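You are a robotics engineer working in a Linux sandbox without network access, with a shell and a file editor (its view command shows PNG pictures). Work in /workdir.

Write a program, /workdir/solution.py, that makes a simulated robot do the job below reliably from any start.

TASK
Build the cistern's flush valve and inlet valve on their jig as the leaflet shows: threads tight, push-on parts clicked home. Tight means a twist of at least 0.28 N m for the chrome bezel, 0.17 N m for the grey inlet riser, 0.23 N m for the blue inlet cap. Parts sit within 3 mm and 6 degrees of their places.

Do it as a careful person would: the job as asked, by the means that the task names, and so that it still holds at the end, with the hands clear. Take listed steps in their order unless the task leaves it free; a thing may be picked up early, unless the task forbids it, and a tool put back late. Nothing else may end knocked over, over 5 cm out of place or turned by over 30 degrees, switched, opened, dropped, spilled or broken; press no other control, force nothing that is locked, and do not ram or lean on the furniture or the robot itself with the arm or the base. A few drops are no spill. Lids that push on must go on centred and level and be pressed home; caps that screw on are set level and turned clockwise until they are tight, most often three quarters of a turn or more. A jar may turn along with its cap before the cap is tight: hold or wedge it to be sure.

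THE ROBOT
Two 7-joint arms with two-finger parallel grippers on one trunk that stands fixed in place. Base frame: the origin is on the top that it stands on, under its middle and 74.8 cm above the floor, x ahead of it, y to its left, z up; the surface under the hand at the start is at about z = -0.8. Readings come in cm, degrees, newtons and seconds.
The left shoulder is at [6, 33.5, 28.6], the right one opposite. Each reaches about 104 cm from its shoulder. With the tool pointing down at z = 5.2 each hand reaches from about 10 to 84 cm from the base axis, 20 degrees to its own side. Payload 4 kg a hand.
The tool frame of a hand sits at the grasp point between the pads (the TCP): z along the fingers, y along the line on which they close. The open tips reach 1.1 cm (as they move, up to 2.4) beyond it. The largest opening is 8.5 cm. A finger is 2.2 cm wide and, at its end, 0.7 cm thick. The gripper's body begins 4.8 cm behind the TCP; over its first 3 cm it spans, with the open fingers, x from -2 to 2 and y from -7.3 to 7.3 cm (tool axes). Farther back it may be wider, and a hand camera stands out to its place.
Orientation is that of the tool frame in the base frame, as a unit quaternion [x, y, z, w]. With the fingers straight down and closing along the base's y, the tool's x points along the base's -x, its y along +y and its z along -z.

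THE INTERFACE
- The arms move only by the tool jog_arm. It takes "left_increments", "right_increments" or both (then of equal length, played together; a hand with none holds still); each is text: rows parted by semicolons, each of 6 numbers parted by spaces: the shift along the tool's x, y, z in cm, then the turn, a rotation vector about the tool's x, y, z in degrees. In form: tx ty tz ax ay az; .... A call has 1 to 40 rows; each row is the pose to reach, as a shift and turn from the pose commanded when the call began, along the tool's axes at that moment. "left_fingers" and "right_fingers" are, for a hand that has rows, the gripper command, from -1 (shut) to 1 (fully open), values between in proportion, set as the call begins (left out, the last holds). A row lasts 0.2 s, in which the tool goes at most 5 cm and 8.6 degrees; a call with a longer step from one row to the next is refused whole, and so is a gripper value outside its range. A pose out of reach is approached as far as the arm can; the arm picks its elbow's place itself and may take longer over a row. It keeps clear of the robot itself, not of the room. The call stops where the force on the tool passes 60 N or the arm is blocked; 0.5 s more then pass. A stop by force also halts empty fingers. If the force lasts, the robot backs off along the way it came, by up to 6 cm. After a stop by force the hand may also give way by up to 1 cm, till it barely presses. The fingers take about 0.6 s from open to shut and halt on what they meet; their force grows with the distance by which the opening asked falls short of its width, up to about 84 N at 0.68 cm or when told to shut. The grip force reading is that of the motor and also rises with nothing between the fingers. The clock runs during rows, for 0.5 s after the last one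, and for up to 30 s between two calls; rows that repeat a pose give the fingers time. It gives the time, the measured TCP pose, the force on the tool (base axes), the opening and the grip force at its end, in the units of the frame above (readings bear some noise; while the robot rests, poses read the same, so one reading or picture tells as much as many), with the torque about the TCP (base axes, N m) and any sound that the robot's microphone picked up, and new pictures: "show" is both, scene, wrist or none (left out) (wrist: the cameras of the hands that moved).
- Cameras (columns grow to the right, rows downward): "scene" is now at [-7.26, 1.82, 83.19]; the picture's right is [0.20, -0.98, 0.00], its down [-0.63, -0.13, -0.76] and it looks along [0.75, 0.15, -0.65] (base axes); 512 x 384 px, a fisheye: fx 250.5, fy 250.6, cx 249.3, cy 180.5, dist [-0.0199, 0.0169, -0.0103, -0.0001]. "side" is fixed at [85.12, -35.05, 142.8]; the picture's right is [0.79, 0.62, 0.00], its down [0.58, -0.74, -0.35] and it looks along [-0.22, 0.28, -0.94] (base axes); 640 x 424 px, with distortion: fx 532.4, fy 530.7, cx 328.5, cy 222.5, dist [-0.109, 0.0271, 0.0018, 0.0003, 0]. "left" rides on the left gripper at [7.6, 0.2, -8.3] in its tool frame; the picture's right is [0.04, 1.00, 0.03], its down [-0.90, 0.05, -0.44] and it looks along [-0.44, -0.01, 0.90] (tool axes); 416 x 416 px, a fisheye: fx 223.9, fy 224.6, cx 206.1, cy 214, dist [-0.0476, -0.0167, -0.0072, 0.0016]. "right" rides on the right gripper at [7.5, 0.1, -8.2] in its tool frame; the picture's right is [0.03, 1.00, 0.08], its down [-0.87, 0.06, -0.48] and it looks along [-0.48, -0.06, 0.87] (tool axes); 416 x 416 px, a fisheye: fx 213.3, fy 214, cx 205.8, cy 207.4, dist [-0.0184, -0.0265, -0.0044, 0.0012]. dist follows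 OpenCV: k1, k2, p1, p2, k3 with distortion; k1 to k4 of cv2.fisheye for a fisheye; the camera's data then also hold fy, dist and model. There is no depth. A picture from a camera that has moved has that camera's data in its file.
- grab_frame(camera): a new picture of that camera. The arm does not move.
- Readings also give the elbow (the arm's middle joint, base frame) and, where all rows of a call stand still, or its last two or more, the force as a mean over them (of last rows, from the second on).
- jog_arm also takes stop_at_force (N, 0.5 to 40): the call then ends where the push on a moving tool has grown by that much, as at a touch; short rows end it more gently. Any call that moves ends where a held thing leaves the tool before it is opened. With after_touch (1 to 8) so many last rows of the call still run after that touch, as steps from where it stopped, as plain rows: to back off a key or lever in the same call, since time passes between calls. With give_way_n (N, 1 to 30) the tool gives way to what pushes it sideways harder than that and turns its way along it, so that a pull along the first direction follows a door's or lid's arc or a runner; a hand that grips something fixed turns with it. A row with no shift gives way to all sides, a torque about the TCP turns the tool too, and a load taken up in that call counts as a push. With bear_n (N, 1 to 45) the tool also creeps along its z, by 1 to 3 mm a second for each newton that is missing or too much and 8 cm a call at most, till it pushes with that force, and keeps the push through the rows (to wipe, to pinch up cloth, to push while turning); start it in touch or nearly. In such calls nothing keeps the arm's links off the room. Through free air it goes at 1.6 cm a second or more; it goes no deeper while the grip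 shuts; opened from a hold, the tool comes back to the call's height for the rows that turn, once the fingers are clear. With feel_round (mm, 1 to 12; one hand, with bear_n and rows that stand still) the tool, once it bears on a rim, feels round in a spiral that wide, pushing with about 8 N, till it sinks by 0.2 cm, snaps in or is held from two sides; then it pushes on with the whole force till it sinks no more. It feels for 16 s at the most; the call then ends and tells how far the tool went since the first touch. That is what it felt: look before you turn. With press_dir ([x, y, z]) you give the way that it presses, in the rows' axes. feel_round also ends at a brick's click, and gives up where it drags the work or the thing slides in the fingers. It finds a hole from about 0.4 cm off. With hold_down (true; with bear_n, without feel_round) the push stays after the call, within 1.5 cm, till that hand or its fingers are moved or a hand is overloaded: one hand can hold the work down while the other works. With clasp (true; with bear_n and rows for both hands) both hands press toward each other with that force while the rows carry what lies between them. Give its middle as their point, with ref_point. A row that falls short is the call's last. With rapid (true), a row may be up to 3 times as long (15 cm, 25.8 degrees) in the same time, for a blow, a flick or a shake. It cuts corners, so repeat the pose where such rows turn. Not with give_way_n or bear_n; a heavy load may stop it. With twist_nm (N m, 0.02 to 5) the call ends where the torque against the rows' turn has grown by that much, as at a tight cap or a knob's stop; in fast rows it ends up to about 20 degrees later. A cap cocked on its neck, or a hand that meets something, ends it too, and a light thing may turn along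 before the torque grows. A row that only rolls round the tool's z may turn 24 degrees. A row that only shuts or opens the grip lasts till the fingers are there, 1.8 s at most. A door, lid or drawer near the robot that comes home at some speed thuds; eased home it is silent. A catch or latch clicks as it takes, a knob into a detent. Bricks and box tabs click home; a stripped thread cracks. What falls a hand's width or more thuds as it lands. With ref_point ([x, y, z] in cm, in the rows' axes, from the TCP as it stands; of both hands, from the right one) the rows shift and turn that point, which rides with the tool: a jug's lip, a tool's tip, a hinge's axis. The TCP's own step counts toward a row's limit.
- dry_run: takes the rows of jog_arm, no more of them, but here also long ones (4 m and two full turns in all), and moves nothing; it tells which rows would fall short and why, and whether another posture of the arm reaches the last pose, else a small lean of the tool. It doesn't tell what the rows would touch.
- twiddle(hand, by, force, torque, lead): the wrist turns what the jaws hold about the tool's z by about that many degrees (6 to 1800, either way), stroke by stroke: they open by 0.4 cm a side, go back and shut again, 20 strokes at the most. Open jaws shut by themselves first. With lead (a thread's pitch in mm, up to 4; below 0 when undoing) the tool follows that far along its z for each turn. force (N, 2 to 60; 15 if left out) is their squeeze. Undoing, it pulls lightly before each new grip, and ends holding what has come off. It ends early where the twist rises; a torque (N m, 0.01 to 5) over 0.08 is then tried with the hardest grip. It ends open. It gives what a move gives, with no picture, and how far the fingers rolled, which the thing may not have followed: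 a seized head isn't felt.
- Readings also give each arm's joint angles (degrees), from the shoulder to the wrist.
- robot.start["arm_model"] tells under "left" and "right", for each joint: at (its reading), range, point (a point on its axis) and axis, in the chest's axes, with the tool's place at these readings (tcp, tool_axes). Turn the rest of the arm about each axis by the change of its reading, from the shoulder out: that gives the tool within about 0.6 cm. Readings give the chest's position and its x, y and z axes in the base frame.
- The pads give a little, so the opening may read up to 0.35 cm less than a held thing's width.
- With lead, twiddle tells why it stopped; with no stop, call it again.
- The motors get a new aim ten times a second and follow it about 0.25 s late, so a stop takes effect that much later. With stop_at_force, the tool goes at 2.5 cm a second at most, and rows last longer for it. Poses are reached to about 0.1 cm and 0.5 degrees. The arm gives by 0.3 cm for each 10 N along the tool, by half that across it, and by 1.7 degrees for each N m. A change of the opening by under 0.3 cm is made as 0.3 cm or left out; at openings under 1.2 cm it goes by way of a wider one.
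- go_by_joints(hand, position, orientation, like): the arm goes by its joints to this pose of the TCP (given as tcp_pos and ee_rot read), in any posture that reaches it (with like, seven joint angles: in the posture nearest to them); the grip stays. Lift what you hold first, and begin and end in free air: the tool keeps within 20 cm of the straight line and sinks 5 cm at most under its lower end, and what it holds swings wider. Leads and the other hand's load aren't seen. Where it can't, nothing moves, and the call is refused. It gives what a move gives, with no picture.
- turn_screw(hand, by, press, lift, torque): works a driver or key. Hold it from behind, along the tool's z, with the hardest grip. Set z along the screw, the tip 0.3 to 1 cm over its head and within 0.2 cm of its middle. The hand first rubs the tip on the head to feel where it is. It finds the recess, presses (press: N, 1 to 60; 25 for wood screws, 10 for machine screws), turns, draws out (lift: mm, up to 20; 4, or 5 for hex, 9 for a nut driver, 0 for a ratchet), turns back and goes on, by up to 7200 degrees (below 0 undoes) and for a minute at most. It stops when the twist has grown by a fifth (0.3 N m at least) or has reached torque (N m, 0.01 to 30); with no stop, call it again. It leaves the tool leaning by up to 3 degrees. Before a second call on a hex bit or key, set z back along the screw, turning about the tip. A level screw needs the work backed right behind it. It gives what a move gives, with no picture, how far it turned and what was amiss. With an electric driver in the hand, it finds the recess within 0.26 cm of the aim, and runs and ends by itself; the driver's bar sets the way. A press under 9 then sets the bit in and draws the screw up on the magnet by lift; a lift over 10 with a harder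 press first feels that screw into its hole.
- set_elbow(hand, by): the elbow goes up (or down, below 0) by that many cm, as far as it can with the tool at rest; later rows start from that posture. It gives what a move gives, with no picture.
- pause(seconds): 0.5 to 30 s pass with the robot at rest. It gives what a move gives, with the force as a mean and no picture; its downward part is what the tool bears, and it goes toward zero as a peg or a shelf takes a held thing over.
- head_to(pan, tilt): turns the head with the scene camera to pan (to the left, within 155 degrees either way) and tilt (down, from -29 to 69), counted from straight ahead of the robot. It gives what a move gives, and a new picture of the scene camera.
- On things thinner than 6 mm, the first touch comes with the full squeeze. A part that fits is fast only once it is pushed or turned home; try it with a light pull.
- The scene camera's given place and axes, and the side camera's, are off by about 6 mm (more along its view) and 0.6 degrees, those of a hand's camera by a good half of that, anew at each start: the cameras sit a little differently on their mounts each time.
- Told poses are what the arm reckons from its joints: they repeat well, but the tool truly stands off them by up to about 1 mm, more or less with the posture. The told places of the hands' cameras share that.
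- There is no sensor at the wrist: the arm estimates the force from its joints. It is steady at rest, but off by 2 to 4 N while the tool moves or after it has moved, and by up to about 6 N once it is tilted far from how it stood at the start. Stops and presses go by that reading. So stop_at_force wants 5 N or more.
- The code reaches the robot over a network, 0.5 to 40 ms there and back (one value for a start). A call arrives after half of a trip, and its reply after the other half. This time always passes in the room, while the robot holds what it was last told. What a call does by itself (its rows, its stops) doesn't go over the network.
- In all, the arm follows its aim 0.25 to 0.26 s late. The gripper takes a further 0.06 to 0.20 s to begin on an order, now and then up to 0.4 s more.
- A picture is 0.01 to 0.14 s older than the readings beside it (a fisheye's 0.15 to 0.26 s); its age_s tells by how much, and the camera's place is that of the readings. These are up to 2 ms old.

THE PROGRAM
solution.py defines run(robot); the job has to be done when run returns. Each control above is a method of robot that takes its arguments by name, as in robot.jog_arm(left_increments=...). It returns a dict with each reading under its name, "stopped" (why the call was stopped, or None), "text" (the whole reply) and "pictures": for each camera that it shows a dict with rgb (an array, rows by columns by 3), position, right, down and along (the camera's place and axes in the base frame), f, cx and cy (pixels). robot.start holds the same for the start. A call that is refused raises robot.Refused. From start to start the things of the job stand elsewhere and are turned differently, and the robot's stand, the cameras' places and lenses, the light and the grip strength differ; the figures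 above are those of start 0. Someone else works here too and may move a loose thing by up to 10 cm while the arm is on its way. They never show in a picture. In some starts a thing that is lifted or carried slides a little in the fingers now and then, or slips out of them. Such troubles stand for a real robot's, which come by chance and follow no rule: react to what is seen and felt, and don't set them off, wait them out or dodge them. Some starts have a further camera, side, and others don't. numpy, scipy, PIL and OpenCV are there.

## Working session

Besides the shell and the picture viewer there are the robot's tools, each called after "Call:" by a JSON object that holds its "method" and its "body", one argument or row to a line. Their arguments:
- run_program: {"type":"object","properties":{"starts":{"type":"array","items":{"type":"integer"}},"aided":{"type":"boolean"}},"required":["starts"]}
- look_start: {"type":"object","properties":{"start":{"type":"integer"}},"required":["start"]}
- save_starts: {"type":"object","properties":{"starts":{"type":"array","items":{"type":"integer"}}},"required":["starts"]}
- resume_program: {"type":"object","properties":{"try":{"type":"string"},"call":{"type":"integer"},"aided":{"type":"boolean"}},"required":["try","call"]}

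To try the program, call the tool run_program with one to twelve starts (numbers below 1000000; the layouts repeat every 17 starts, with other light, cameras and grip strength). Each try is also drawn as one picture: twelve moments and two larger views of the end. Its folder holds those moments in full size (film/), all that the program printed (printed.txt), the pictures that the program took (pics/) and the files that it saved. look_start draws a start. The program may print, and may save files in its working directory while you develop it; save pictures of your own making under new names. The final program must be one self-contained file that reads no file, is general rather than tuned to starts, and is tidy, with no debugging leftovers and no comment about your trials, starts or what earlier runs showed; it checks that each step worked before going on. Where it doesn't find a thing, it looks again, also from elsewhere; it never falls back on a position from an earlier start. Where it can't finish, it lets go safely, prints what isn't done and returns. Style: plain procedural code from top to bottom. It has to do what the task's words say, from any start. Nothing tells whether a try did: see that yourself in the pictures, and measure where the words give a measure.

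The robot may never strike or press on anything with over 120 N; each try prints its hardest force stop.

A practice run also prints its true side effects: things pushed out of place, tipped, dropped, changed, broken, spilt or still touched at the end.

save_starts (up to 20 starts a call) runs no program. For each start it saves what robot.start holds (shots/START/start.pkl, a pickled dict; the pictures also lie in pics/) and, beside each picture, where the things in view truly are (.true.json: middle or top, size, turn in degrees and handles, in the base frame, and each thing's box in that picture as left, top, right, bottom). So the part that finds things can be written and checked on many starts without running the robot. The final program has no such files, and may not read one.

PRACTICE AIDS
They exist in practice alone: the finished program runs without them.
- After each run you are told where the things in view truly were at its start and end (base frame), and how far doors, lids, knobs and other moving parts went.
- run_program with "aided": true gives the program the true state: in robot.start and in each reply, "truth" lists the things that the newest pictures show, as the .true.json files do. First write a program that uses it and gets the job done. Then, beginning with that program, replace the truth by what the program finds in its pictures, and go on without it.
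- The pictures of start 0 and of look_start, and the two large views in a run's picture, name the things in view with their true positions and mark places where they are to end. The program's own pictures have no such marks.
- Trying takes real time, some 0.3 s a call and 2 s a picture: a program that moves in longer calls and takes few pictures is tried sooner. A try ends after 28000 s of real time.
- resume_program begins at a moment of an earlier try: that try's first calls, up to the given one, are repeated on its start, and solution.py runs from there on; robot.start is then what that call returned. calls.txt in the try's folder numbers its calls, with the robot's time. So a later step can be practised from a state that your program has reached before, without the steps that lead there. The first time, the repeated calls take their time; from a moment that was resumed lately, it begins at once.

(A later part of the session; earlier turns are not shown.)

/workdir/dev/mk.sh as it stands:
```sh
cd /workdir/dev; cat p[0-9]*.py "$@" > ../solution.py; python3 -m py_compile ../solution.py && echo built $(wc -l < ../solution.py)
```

View /tmp/t2.png

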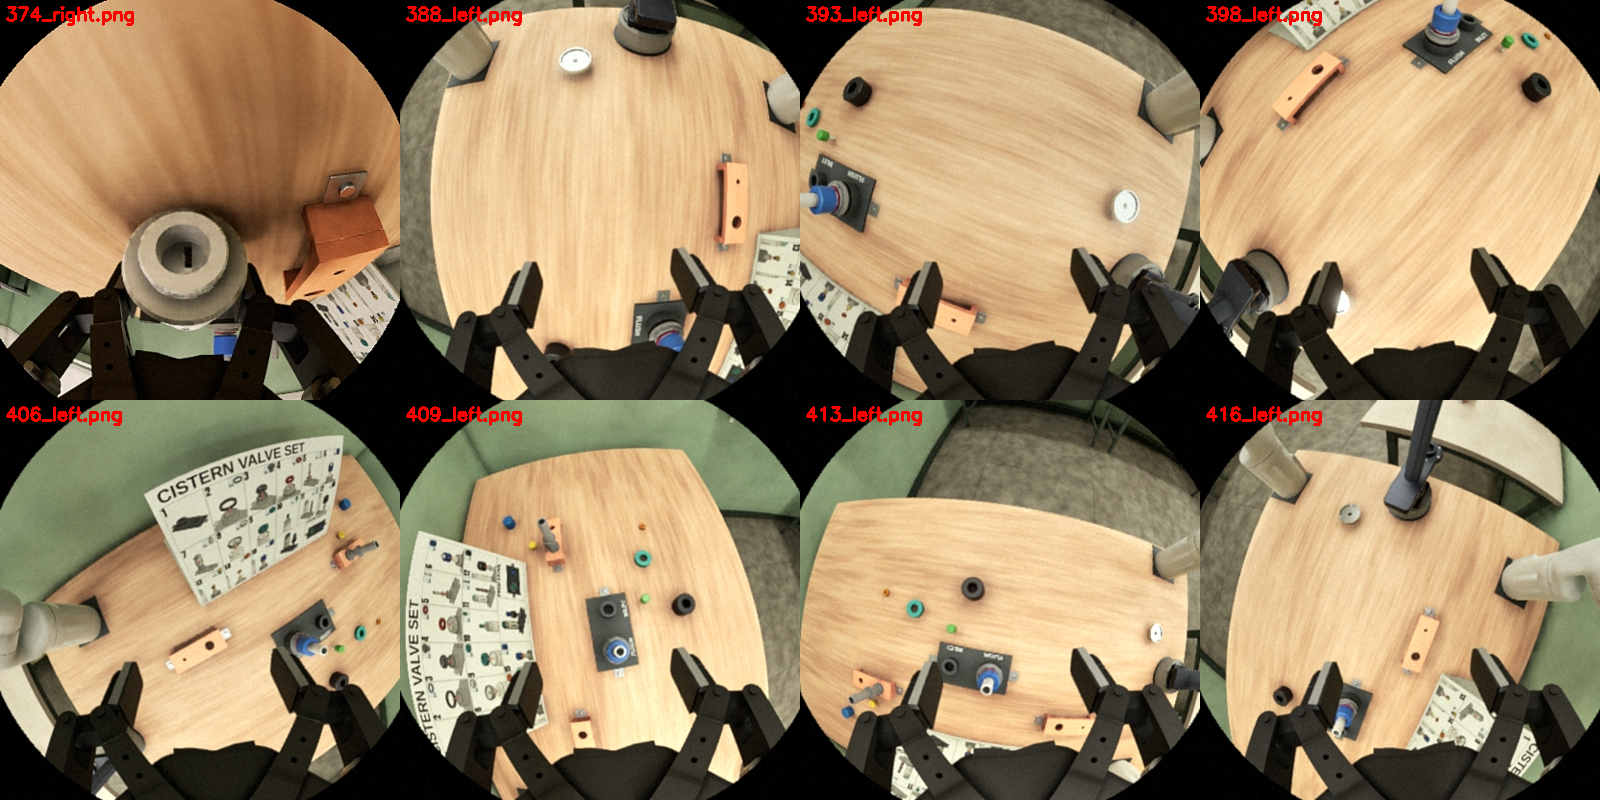

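View /tmp/t.png

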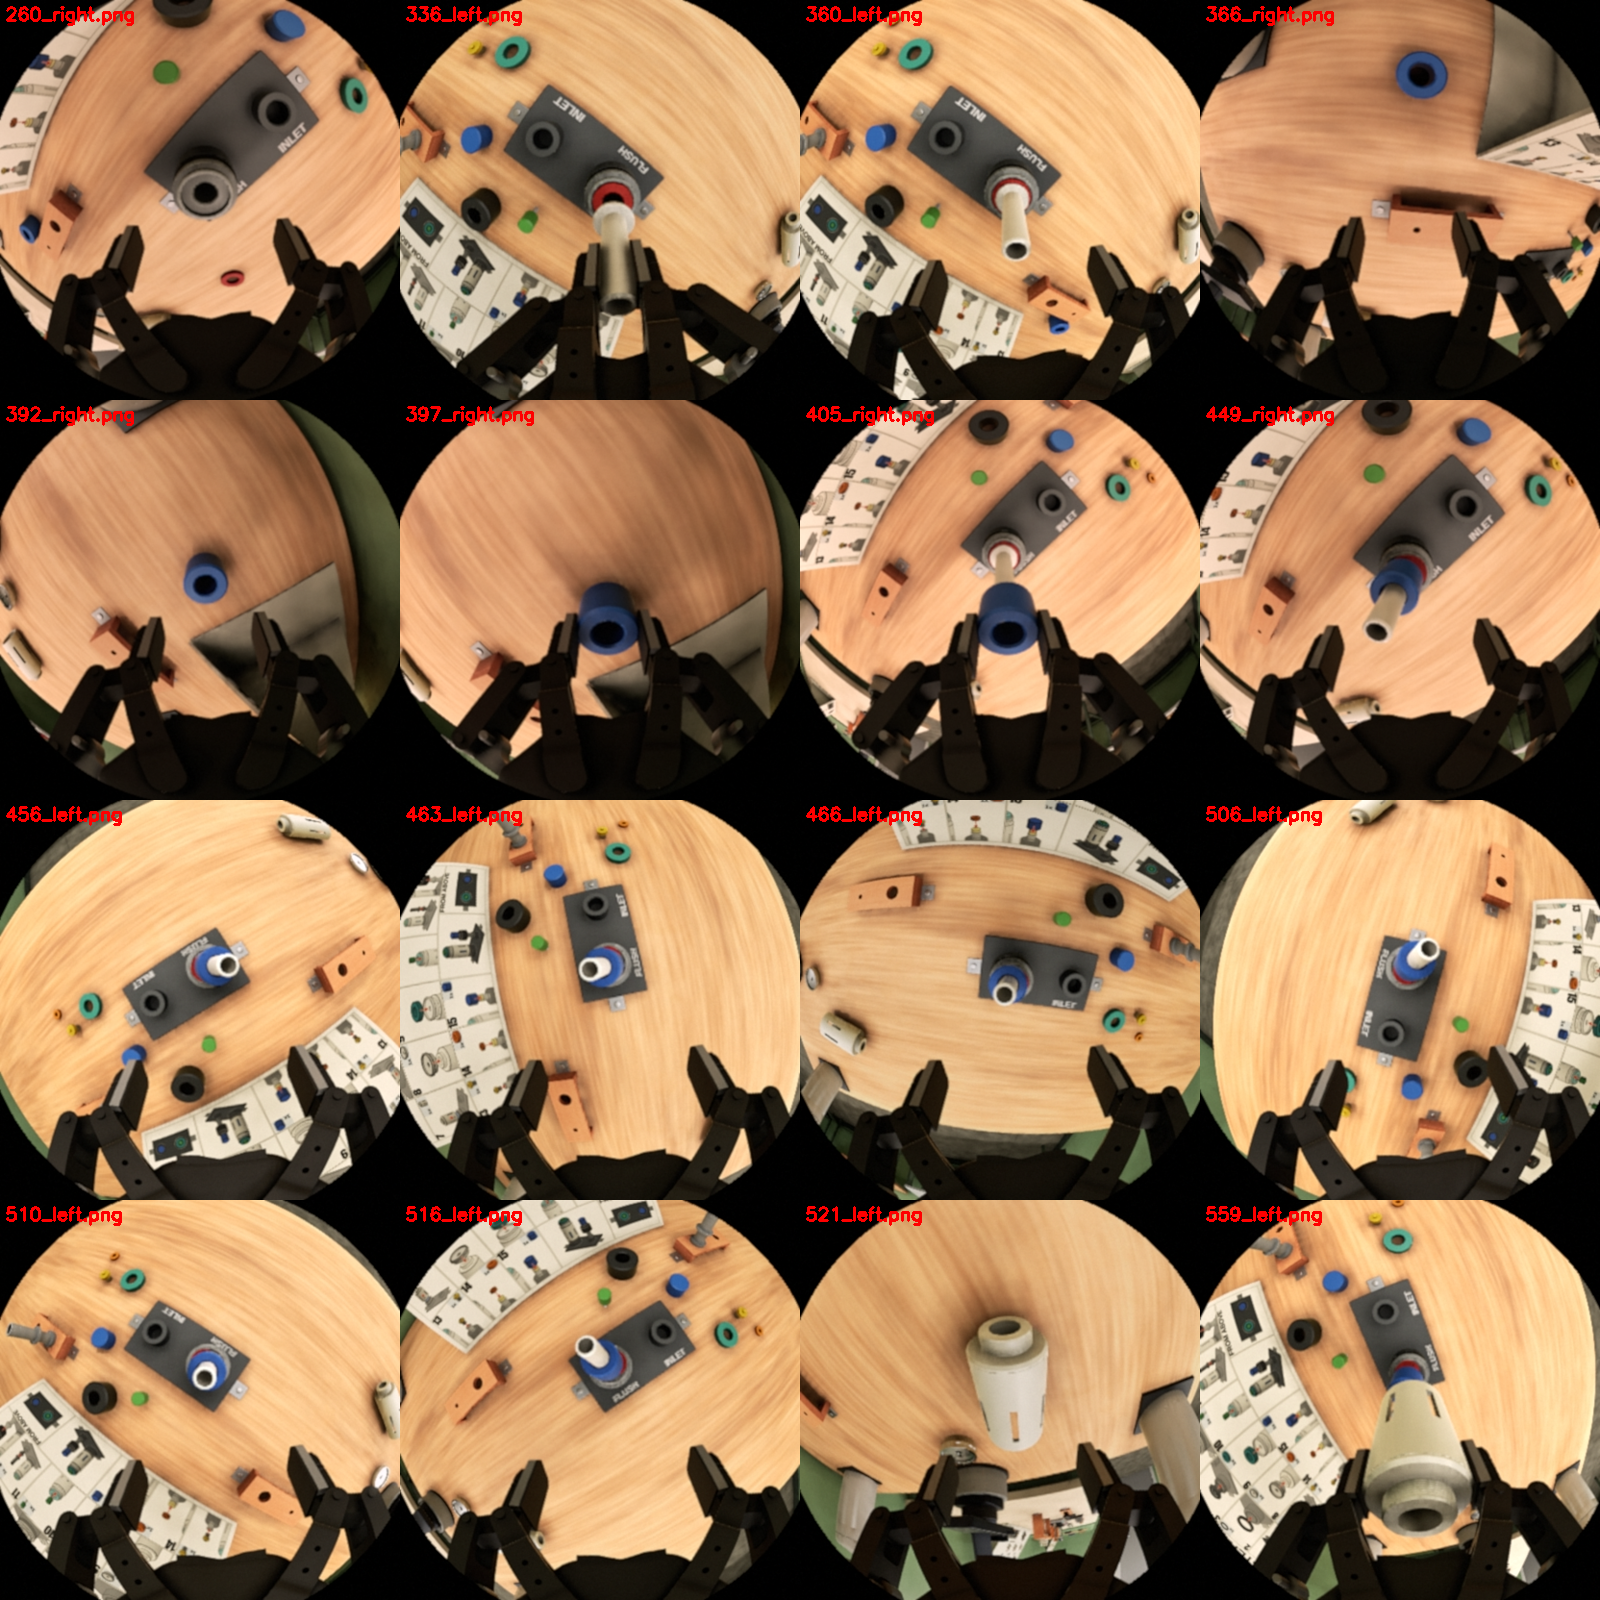

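```bash
cd /workdir/runs/055_start1045; python3 - <<'E'
import cv2,numpy as np
L=[('313_left',208,208,70),('318_left',208,208,70),('320_left',208,208,70),('336_left',220,215,70),('360_left',220,220,70),('405_right',210,180,70),('449_right',200,200,70),('456_left',222,172,45),('463_left',210,172,45),('466_left',216,192,45),('506_left',225,165,45),('516_left',210,165,45)]
ims=[]
for n,x,y,r in L:
    im=cv2.imread(f'pics/{n}.png')[y-r:y+r,x-r:x+r]
    im=(255*(im/255.)**0.7).astype(np.uint8)
    im=cv2.resize(im,(400,400),interpolation=cv2.INTER_CUBIC); cv2.putText(im,n,(5,20),0,0.6,(0,0,255),2); ims.append(im)
cv2.imwrite('/tmp/t.png',np.vstack([np.hstack(ims[i:i+4]) for i in (0,4,8)]))
E
sed -n 280,400p calls.txt | awk '{printf "%s|%s|%s  ", $1,$2,substr($4,1,4)} NR%10==0{print ""}'
```

```text
280|489.2|paus  281|489.2|grab  282|490.3|paus  283|490.3|grab  284|491.9|jog_  285|494.6|go_b  286|495.7|paus  287|495.7|grab  288|496.8|jog_  289|499.5|jog_  
290|500.9|jog_  291|501.9|paus  292|501.9|grab  293|503.5|jog_  294|504.6|go_b  295|508.4|go_b  296|509.3|go_b  297|510.3|paus  298|510.3|grab  299|511.5|jog_  
300|512.2|jog_  301|512.9|jog_  302|513.7|jog_  303|514.4|jog_  304|515.1|jog_  305|515.8|jog_  306|516.5|jog_  307|517.3|jog_  308|518.0|jog_  309|518.7|jog_  
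310|519.5|jog_  311|520.2|jog_  312|520.9|jog_  313|521.6|jog_  314|522.4|jog_  315|523.1|jog_  316|523.8|jog_  317|525.1|jog_  318|526.2|jog_  319|527.6|jog_  
320|528.6|paus  321|528.6|grab  322|529.4|jog_  323|531.2|jog_  324|534.0|go_b  325|537.4|go_b  326|538.4|paus  327|538.5|grab  328|539.5|jog_  329|540.5|jog_  
330|541.8|jog_  331|543.1|jog_  332|547.5|go_b  333|551.8|go_b  334|552.8|paus  335|552.9|grab  336|553.9|go_b  337|560.0|go_b  338|561.1|go_b  339|562.1|paus  
340|562.1|grab  341|563.3|go_b  342|567.2|go_b  343|571.2|go_b  344|572.1|go_b  345|573.1|paus  346|573.2|grab  347|576.1|jog_  348|577.1|go_b  349|580.2|go_b  
350|581.4|go_b  351|582.5|paus  352|582.5|grab  353|583.8|jog_  354|586.1|jog_  355|587.9|jog_  356|588.9|paus  357|588.9|grab  358|590.5|jog_  359|592.5|go_b  
360|594.4|go_b  361|596.2|go_b  362|598.7|go_b  363|599.7|paus  364|599.7|grab  365|600.9|jog_  366|601.6|jog_  367|602.3|jog_  368|603.0|jog_  369|603.8|jog_  
370|604.5|jog_  371|605.2|jog_  372|605.9|jog_  373|606.7|jog_  374|607.4|jog_  375|608.1|jog_  376|608.8|jog_  377|609.5|jog_  378|610.4|jog_  379|611.1|jog_  
380|611.9|jog_  381|612.6|jog_  382|613.3|jog_  383|614.0|jog_  384|614.8|jog_  385|615.5|jog_  386|616.2|jog_  387|616.9|jog_  388|617.7|jog_  389|618.4|jog_  
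390|619.1|jog_  391|619.8|jog_  392|620.5|jog_  393|621.3|jog_  394|622.0|jog_  395|622.7|jog_  396|623.4|jog_  397|624.2|jog_  398|624.9|jog_  399|625.6|jog_  
400|626.3|jog_  
```

View /tmp/t.png

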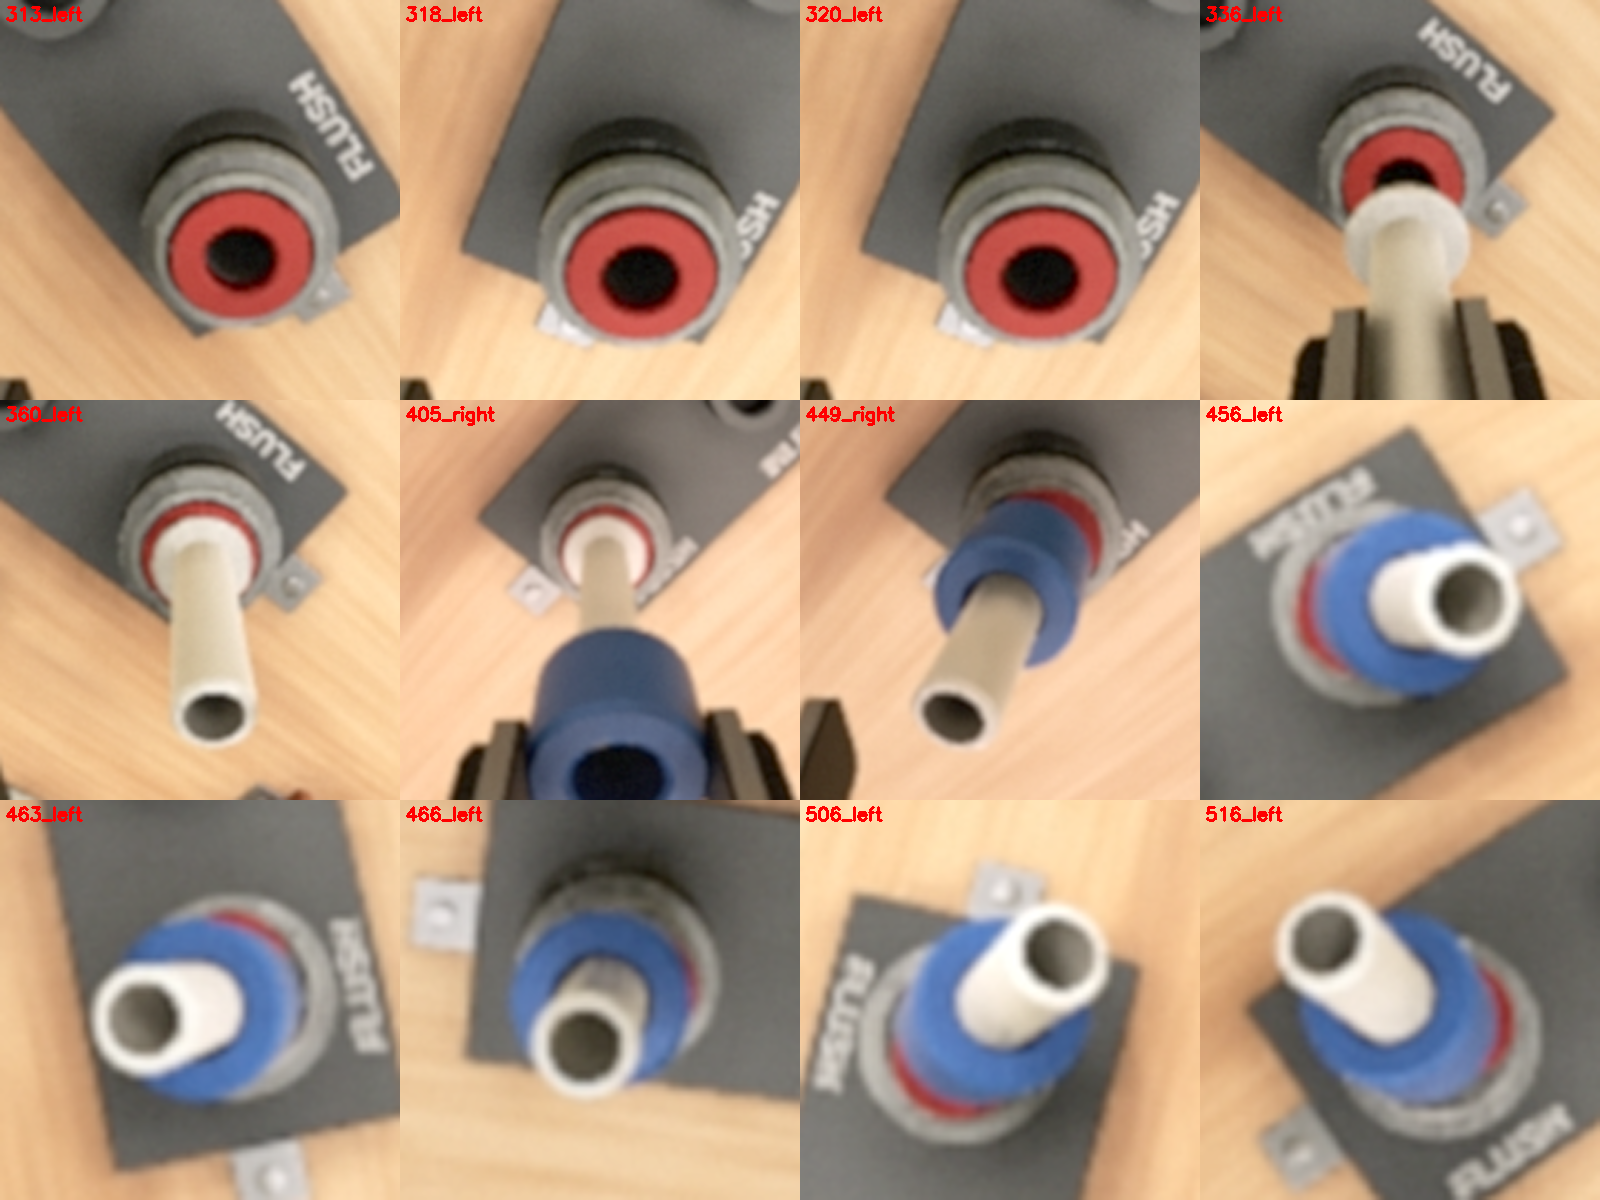

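```bash
cd /workdir/dev; mkdir -p bak55; cp p[0-9]*.py bak55/; cp ../solution.py bak55/solution_clean.py; sh mk.sh dbg.py
```

```text
built 2161
```

Call:
{"method": "run_program", "body": {
  "starts": [1044,1045,1049],
  "aided": true
}}

```text
start 1044: the program ran to its end; ended at 1915 s after 1339 calls; force stops 0; side effects: none; picture: runs/056_start1044/film.png
truly, at the start (base frame, cm): black base gasket middle [37.8, -21.1, 0.1]; red flush seal middle [58.4, 14.9, 0.1]; white overflow tube middle [23.6, -7.3, 4.7], turned -5.0 degrees; blue float middle [28.3, 28.3, 1.4], turned -5.0 degrees; green centre button middle [61.5, -0.3, 2.1], turned 109.0 degrees; black float cup middle [59.5, -10.0, 1.6], turned 84.0 degrees; yellow inlet filter middle [78.7, 25.9, 1.3], turned 1.0 degrees; orange diaphragm middle [82.4, -3.7, 0.1], turned 27.0 degrees; grey valve seat middle [42.6, 5.8, 1.8], turned 150.0 degrees; white valve tower middle [26.9, 6.5, 2.5], turned 167.0 degrees; chrome bezel middle [9.3, -11.0, 0.8], turned 171.0 degrees; teal ring button middle [72.5, -2.1, 0.4], turned -124.0 degrees; grey inlet riser middle [76.5, 19.9, 7.9], turned 5.0 degrees; blue inlet cap middle [88.2, 34.1, 1.3], turned -154.0 degrees; leaflet middle [53.7, 35.6, 12.5], turned 5.0 degrees
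truly, at the end (base frame, cm): black base gasket middle [50.9, 7.3, 3.3]; red flush seal middle [51.0, 7.2, 5.0]; white overflow tube middle [51.1, 7.3, 8.8], turned 28.0 degrees; blue float middle [51.1, 7.2, 7.4], turned 32.0 degrees; green centre button middle [51.1, 7.3, 16.1], turned 146.0 degrees; black float cup middle [60.1, 8.1, 9.6], turned 94.0 degrees; yellow inlet filter middle [60.1, 8.1, 14.1], turned 94.0 degrees; orange diaphragm middle [60.1, 8.1, 15.5], turned -129.0 degrees; grey valve seat middle [51.0, 7.3, 3.1], turned 63.0 degrees; white valve tower middle [51.1, 7.3, 10.1], turned -173.0 degrees; chrome bezel middle [51.1, 7.3, 15.6], turned 156.0 degrees; teal ring button middle [51.1, 7.3, 16.8], turned -28.0 degrees; grey inlet riser middle [60.0, 8.0, 7.9], turned 139.0 degrees; blue inlet cap middle [60.0, 8.0, 14.8], turned -118.0 degrees
At the seat: the seat slipped out of the fingers.
At the seat: the seat slipped out of the fingers.
At the tower: the tower is not where it was.
At the cap: the cap slipped out of the fingers.

start 1045: the program ran to its end; ended at 2186 s after 1431 calls; force stops 0; side effects: none; picture: runs/056_start1045/film.png
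truly, at the start (base frame, cm): black base gasket middle [55.9, -11.6, -0.1]; red flush seal middle [43.3, -14.5, -0.1]; white overflow tube middle [14.5, -10.5, 4.5], turned 115.0 degrees; blue float middle [27.8, 16.9, 1.2], turned -158.0 degrees; green centre button middle [59.0, 9.8, 1.9], turned -89.0 degrees; black float cup middle [65.3, 14.0, 1.4], turned -139.0 degrees; yellow inlet filter middle [78.2, -3.3, 1.1], turned -149.0 degrees; orange diaphragm middle [81.2, -7.9, -0.1], turned -127.0 degrees; grey valve seat middle [62.9, -8.6, 1.6], turned -167.0 degrees; white valve tower middle [21.4, -14.1, 2.3], turned 163.0 degrees; chrome bezel middle [11.8, -3.0, 0.5], turned 50.0 degrees; teal ring button middle [73.0, -4.8, 0.2], turned -135.0 degrees; grey inlet riser middle [80.2, 11.4, 7.7], turned -1.0 degrees; blue inlet cap middle [70.4, 6.1, 1.1], turned 7.0 degrees; leaflet middle [57.5, 29.7, 13.7], turned 0.0 degrees
truly, at the end (base frame, cm): black base gasket middle [53.7, 1.2, 3.1]; red flush seal middle [53.7, 1.1, 4.8]; white overflow tube middle [53.7, 1.2, 8.6], turned 100.0 degrees; blue float middle [53.7, 1.2, 7.2], turned 118.0 degrees; green centre button middle [53.7, 1.1, 15.9], turned -115.0 degrees; black float cup middle [62.7, 1.1, 9.4], turned -39.0 degrees; yellow inlet filter middle [62.8, 1.1, 13.9], turned 175.0 degrees; orange diaphragm middle [62.8, 1.1, 15.3], turned 41.0 degrees; grey valve seat middle [53.7, 1.1, 2.9], turned 143.0 degrees; white valve tower middle [53.8, 1.2, 9.9], turned 95.0 degrees; chrome bezel middle [53.8, 1.2, 15.4], turned -53.0 degrees; teal ring button middle [53.8, 1.2, 16.6], turned -96.0 degrees; grey inlet riser middle [62.7, 1.0, 7.7], turned -110.0 degrees; blue inlet cap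 middle [62.7, 1.0, 14.6], turned -175.0 degrees
At the diaphragm: the fingers do not hold the diaphragm.
At the diaphragm: the fingers do not hold the diaphragm.
At the diaphragm: the fingers do not hold the diaphragm.

start 1049: the program ran to its end; ended at 1374 s after 1122 calls; force stops 0; side effects: none; picture: runs/056_start1049/film.png
truly, at the start (base frame, cm): black base gasket middle [71.4, 30.7, -0.2]; red flush seal middle [98.7, 22.9, -0.2]; white overflow tube middle [52.6, 13.3, 4.3], turned -113.0 degrees; blue float middle [39.0, 9.7, 1.1], turned -65.0 degrees; green centre button middle [68.3, 4.4, 1.8], turned 21.0 degrees; black float cup middle [24.7, 4.1, 1.3], turned 148.0 degrees; yellow inlet filter middle [25.3, -3.4, 1.0], turned -122.0 degrees; orange diaphragm middle [19.5, 23.0, -0.2], turned -111.0 degrees; grey valve seat middle [59.4, 23.3, 1.5], turned -134.0 degrees; white valve tower middle [81.3, 16.2, 2.1], turned -134.0 degrees; chrome bezel middle [53.9, -4.0, 0.4], turned -52.0 degrees; teal ring button middle [84.2, 30.7, 0.1], turned -66.0 degrees; grey inlet riser middle [28.4, -10.4, 7.5], turned -167.0 degrees; blue inlet cap middle [51.3, 25.6, 1.0], turned 60.0 degrees; leaflet middle [60.4, -21.7, 12.4], turned -166.0 degrees
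truly, at the end (base frame, cm): black base gasket middle [51.9, 5.6, 3.0]; red flush seal middle [52.0, 5.5, 4.6]; white overflow tube middle [52.0, 5.6, 8.3], turned -33.0 degrees; green centre button middle [68.3, 4.4, 1.8], turned 21.0 degrees; black float cup middle [24.7, 4.1, 1.3], turned 148.0 degrees; yellow inlet filter middle [25.3, -3.4, 1.0], turned -122.0 degrees; orange diaphragm middle [19.5, 23.0, -0.2], turned -111.0 degrees; grey valve seat middle [51.9, 5.6, 2.7], turned 176.0 degrees; white valve tower middle [51.9, 5.7, 9.7], turned 99.0 degrees; chrome bezel middle [51.9, 5.7, 15.0], turned 26.0 degrees; teal ring button middle [51.9, 5.6, 16.2], turned 172.0 degrees; grey inlet riser middle [28.4, -10.4, 7.5], turned -167.0 degrees; blue inlet cap middle [51.3, 25.6, 1.0], turned 60.0 degrees
At the seal: it lay askew and is checked again.
At the ring: the ring slipped out of the fingers.
At the ring: a catch has not clicked home yet.
At the ring: a catch has not clicked home yet.
At the ring: a catch has not clicked home yet.
At the ring: a catch has not clicked home yet.
At the ring: a catch has not clicked home yet.
At the ring: a catch has not clicked home yet.
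At the ring: a catch has not clicked home yet.
Stopped: no way was found to deal with the ring. Not done: ring, button, riser, cup, filter, diaphragm, cap.
```

```bash
cd /workdir/runs/056_start1049; grep -n -E "TRUTH ring|PRINT|HEARD|DONE" log.txt | cut -c1-230 | sed -n 1,70p
```

```text
103:DONE gasket None t247
104:PRINT The gasket is in place.
176:   bear_down<push_until_click t306 l [51.96  5.74  7.05]  F [-1.9  1.3 38.1] Tz0.02 w 3.56 12.1 e[ 62 -55 253]  HEARD snap
180:DONE seat ['snap'] t310
181:PRINT The seat is in place.
260:PRINT At the seal: it lay askew and is checked again.
267:DONE seal [] t404
268:PRINT The seal is in place.
312:DONE tube [] t445
313:PRINT The tube is in place.
381:DONE float [] t504
382:PRINT The float is in place.
501:   bear_down<push_until_click t661 l [52.11  5.63 17.52]  F [-0.6 -1.2 17.2] Tz-0.16 w 2.03 1.1 e[ 30 -11 133]  HEARD snap
504:DONE tower ['snap'] t663
505:PRINT The tower is in place.
550:   go_joints<turn_once<screw< t710 l [52.1   5.56 16.88]  F [ 0.  -1.1  1.5] Tz-0.03 w 4.97 17.1 e[ 3 -2 16]  HEARD pop
552:   set_fingers<turn_once<scre t712 l [52.1   5.57 16.75]  F [ 0.6  0.2 -2.6] Tz0.01 w 6.11 0.0 e[ 2  0 -3]  HEARD snap
644:PRINT The bezel is tight: it has borne 0.89 N m.
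648:DONE bezel ['pop', 'snap'] t890
649:PRINT The bezel is in place.
654:  TRUTH ring [84.2, 30.7, 0.1] tilt 0 yaw -66.0 [-0.6, 0.8] h0.01 err [ 0.04 -0.   -0.02]
660:  TRUTH ring [84.2, 30.7, 0.1] tilt 0 yaw -66.0 [-0.6, 0.8] h0.01 err [ 0.08  0.   -0.01]
663:   go_joints<route<travel<set t909 l [75.03 19.27 25.15]  F [ 1.2 -1.6 -1.2] Tz-0.07 w 3.2 0.1 e[0 0 0] the held thing left the tool; the commanded pose is now the measured one HEARD thud
664:PRINT At the ring: the ring slipped out of the fingers.
692:  TRUTH ring [70.8, 26.5, 0.1] tilt 180 yaw -163.0 [-0.6, 0.8] h0.01 err [ 0.1   0.09 -0.02]
699:  TRUTH ring [51.9, 5.7, 18.7] tilt 180 yaw 177.0 [18.0, 19.5] h19.82 err [0.04 0.01 0.02]
717:  TRUTH ring [51.9, 5.6, 16.2] tilt 180 yaw 177.0 [15.5, 16.9] h17.16 err [0.16 0.08 0.09]
782:PRINT At the ring: a catch has not clicked home yet.
847:PRINT At the ring: a catch has not clicked home yet.
911:PRINT At the ring: a catch has not clicked home yet.
975:PRINT At the ring: a catch has not clicked home yet.
1039:PRINT At the ring: a catch has not clicked home yet.
1105:PRINT At the ring: a catch has not clicked home yet.
1171:PRINT At the ring: a catch has not clicked home yet.
1172:PRINT Stopped: no way was found to deal with the ring. Not done: ring, button, riser, cup, filter, diaphragm, cap.
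```

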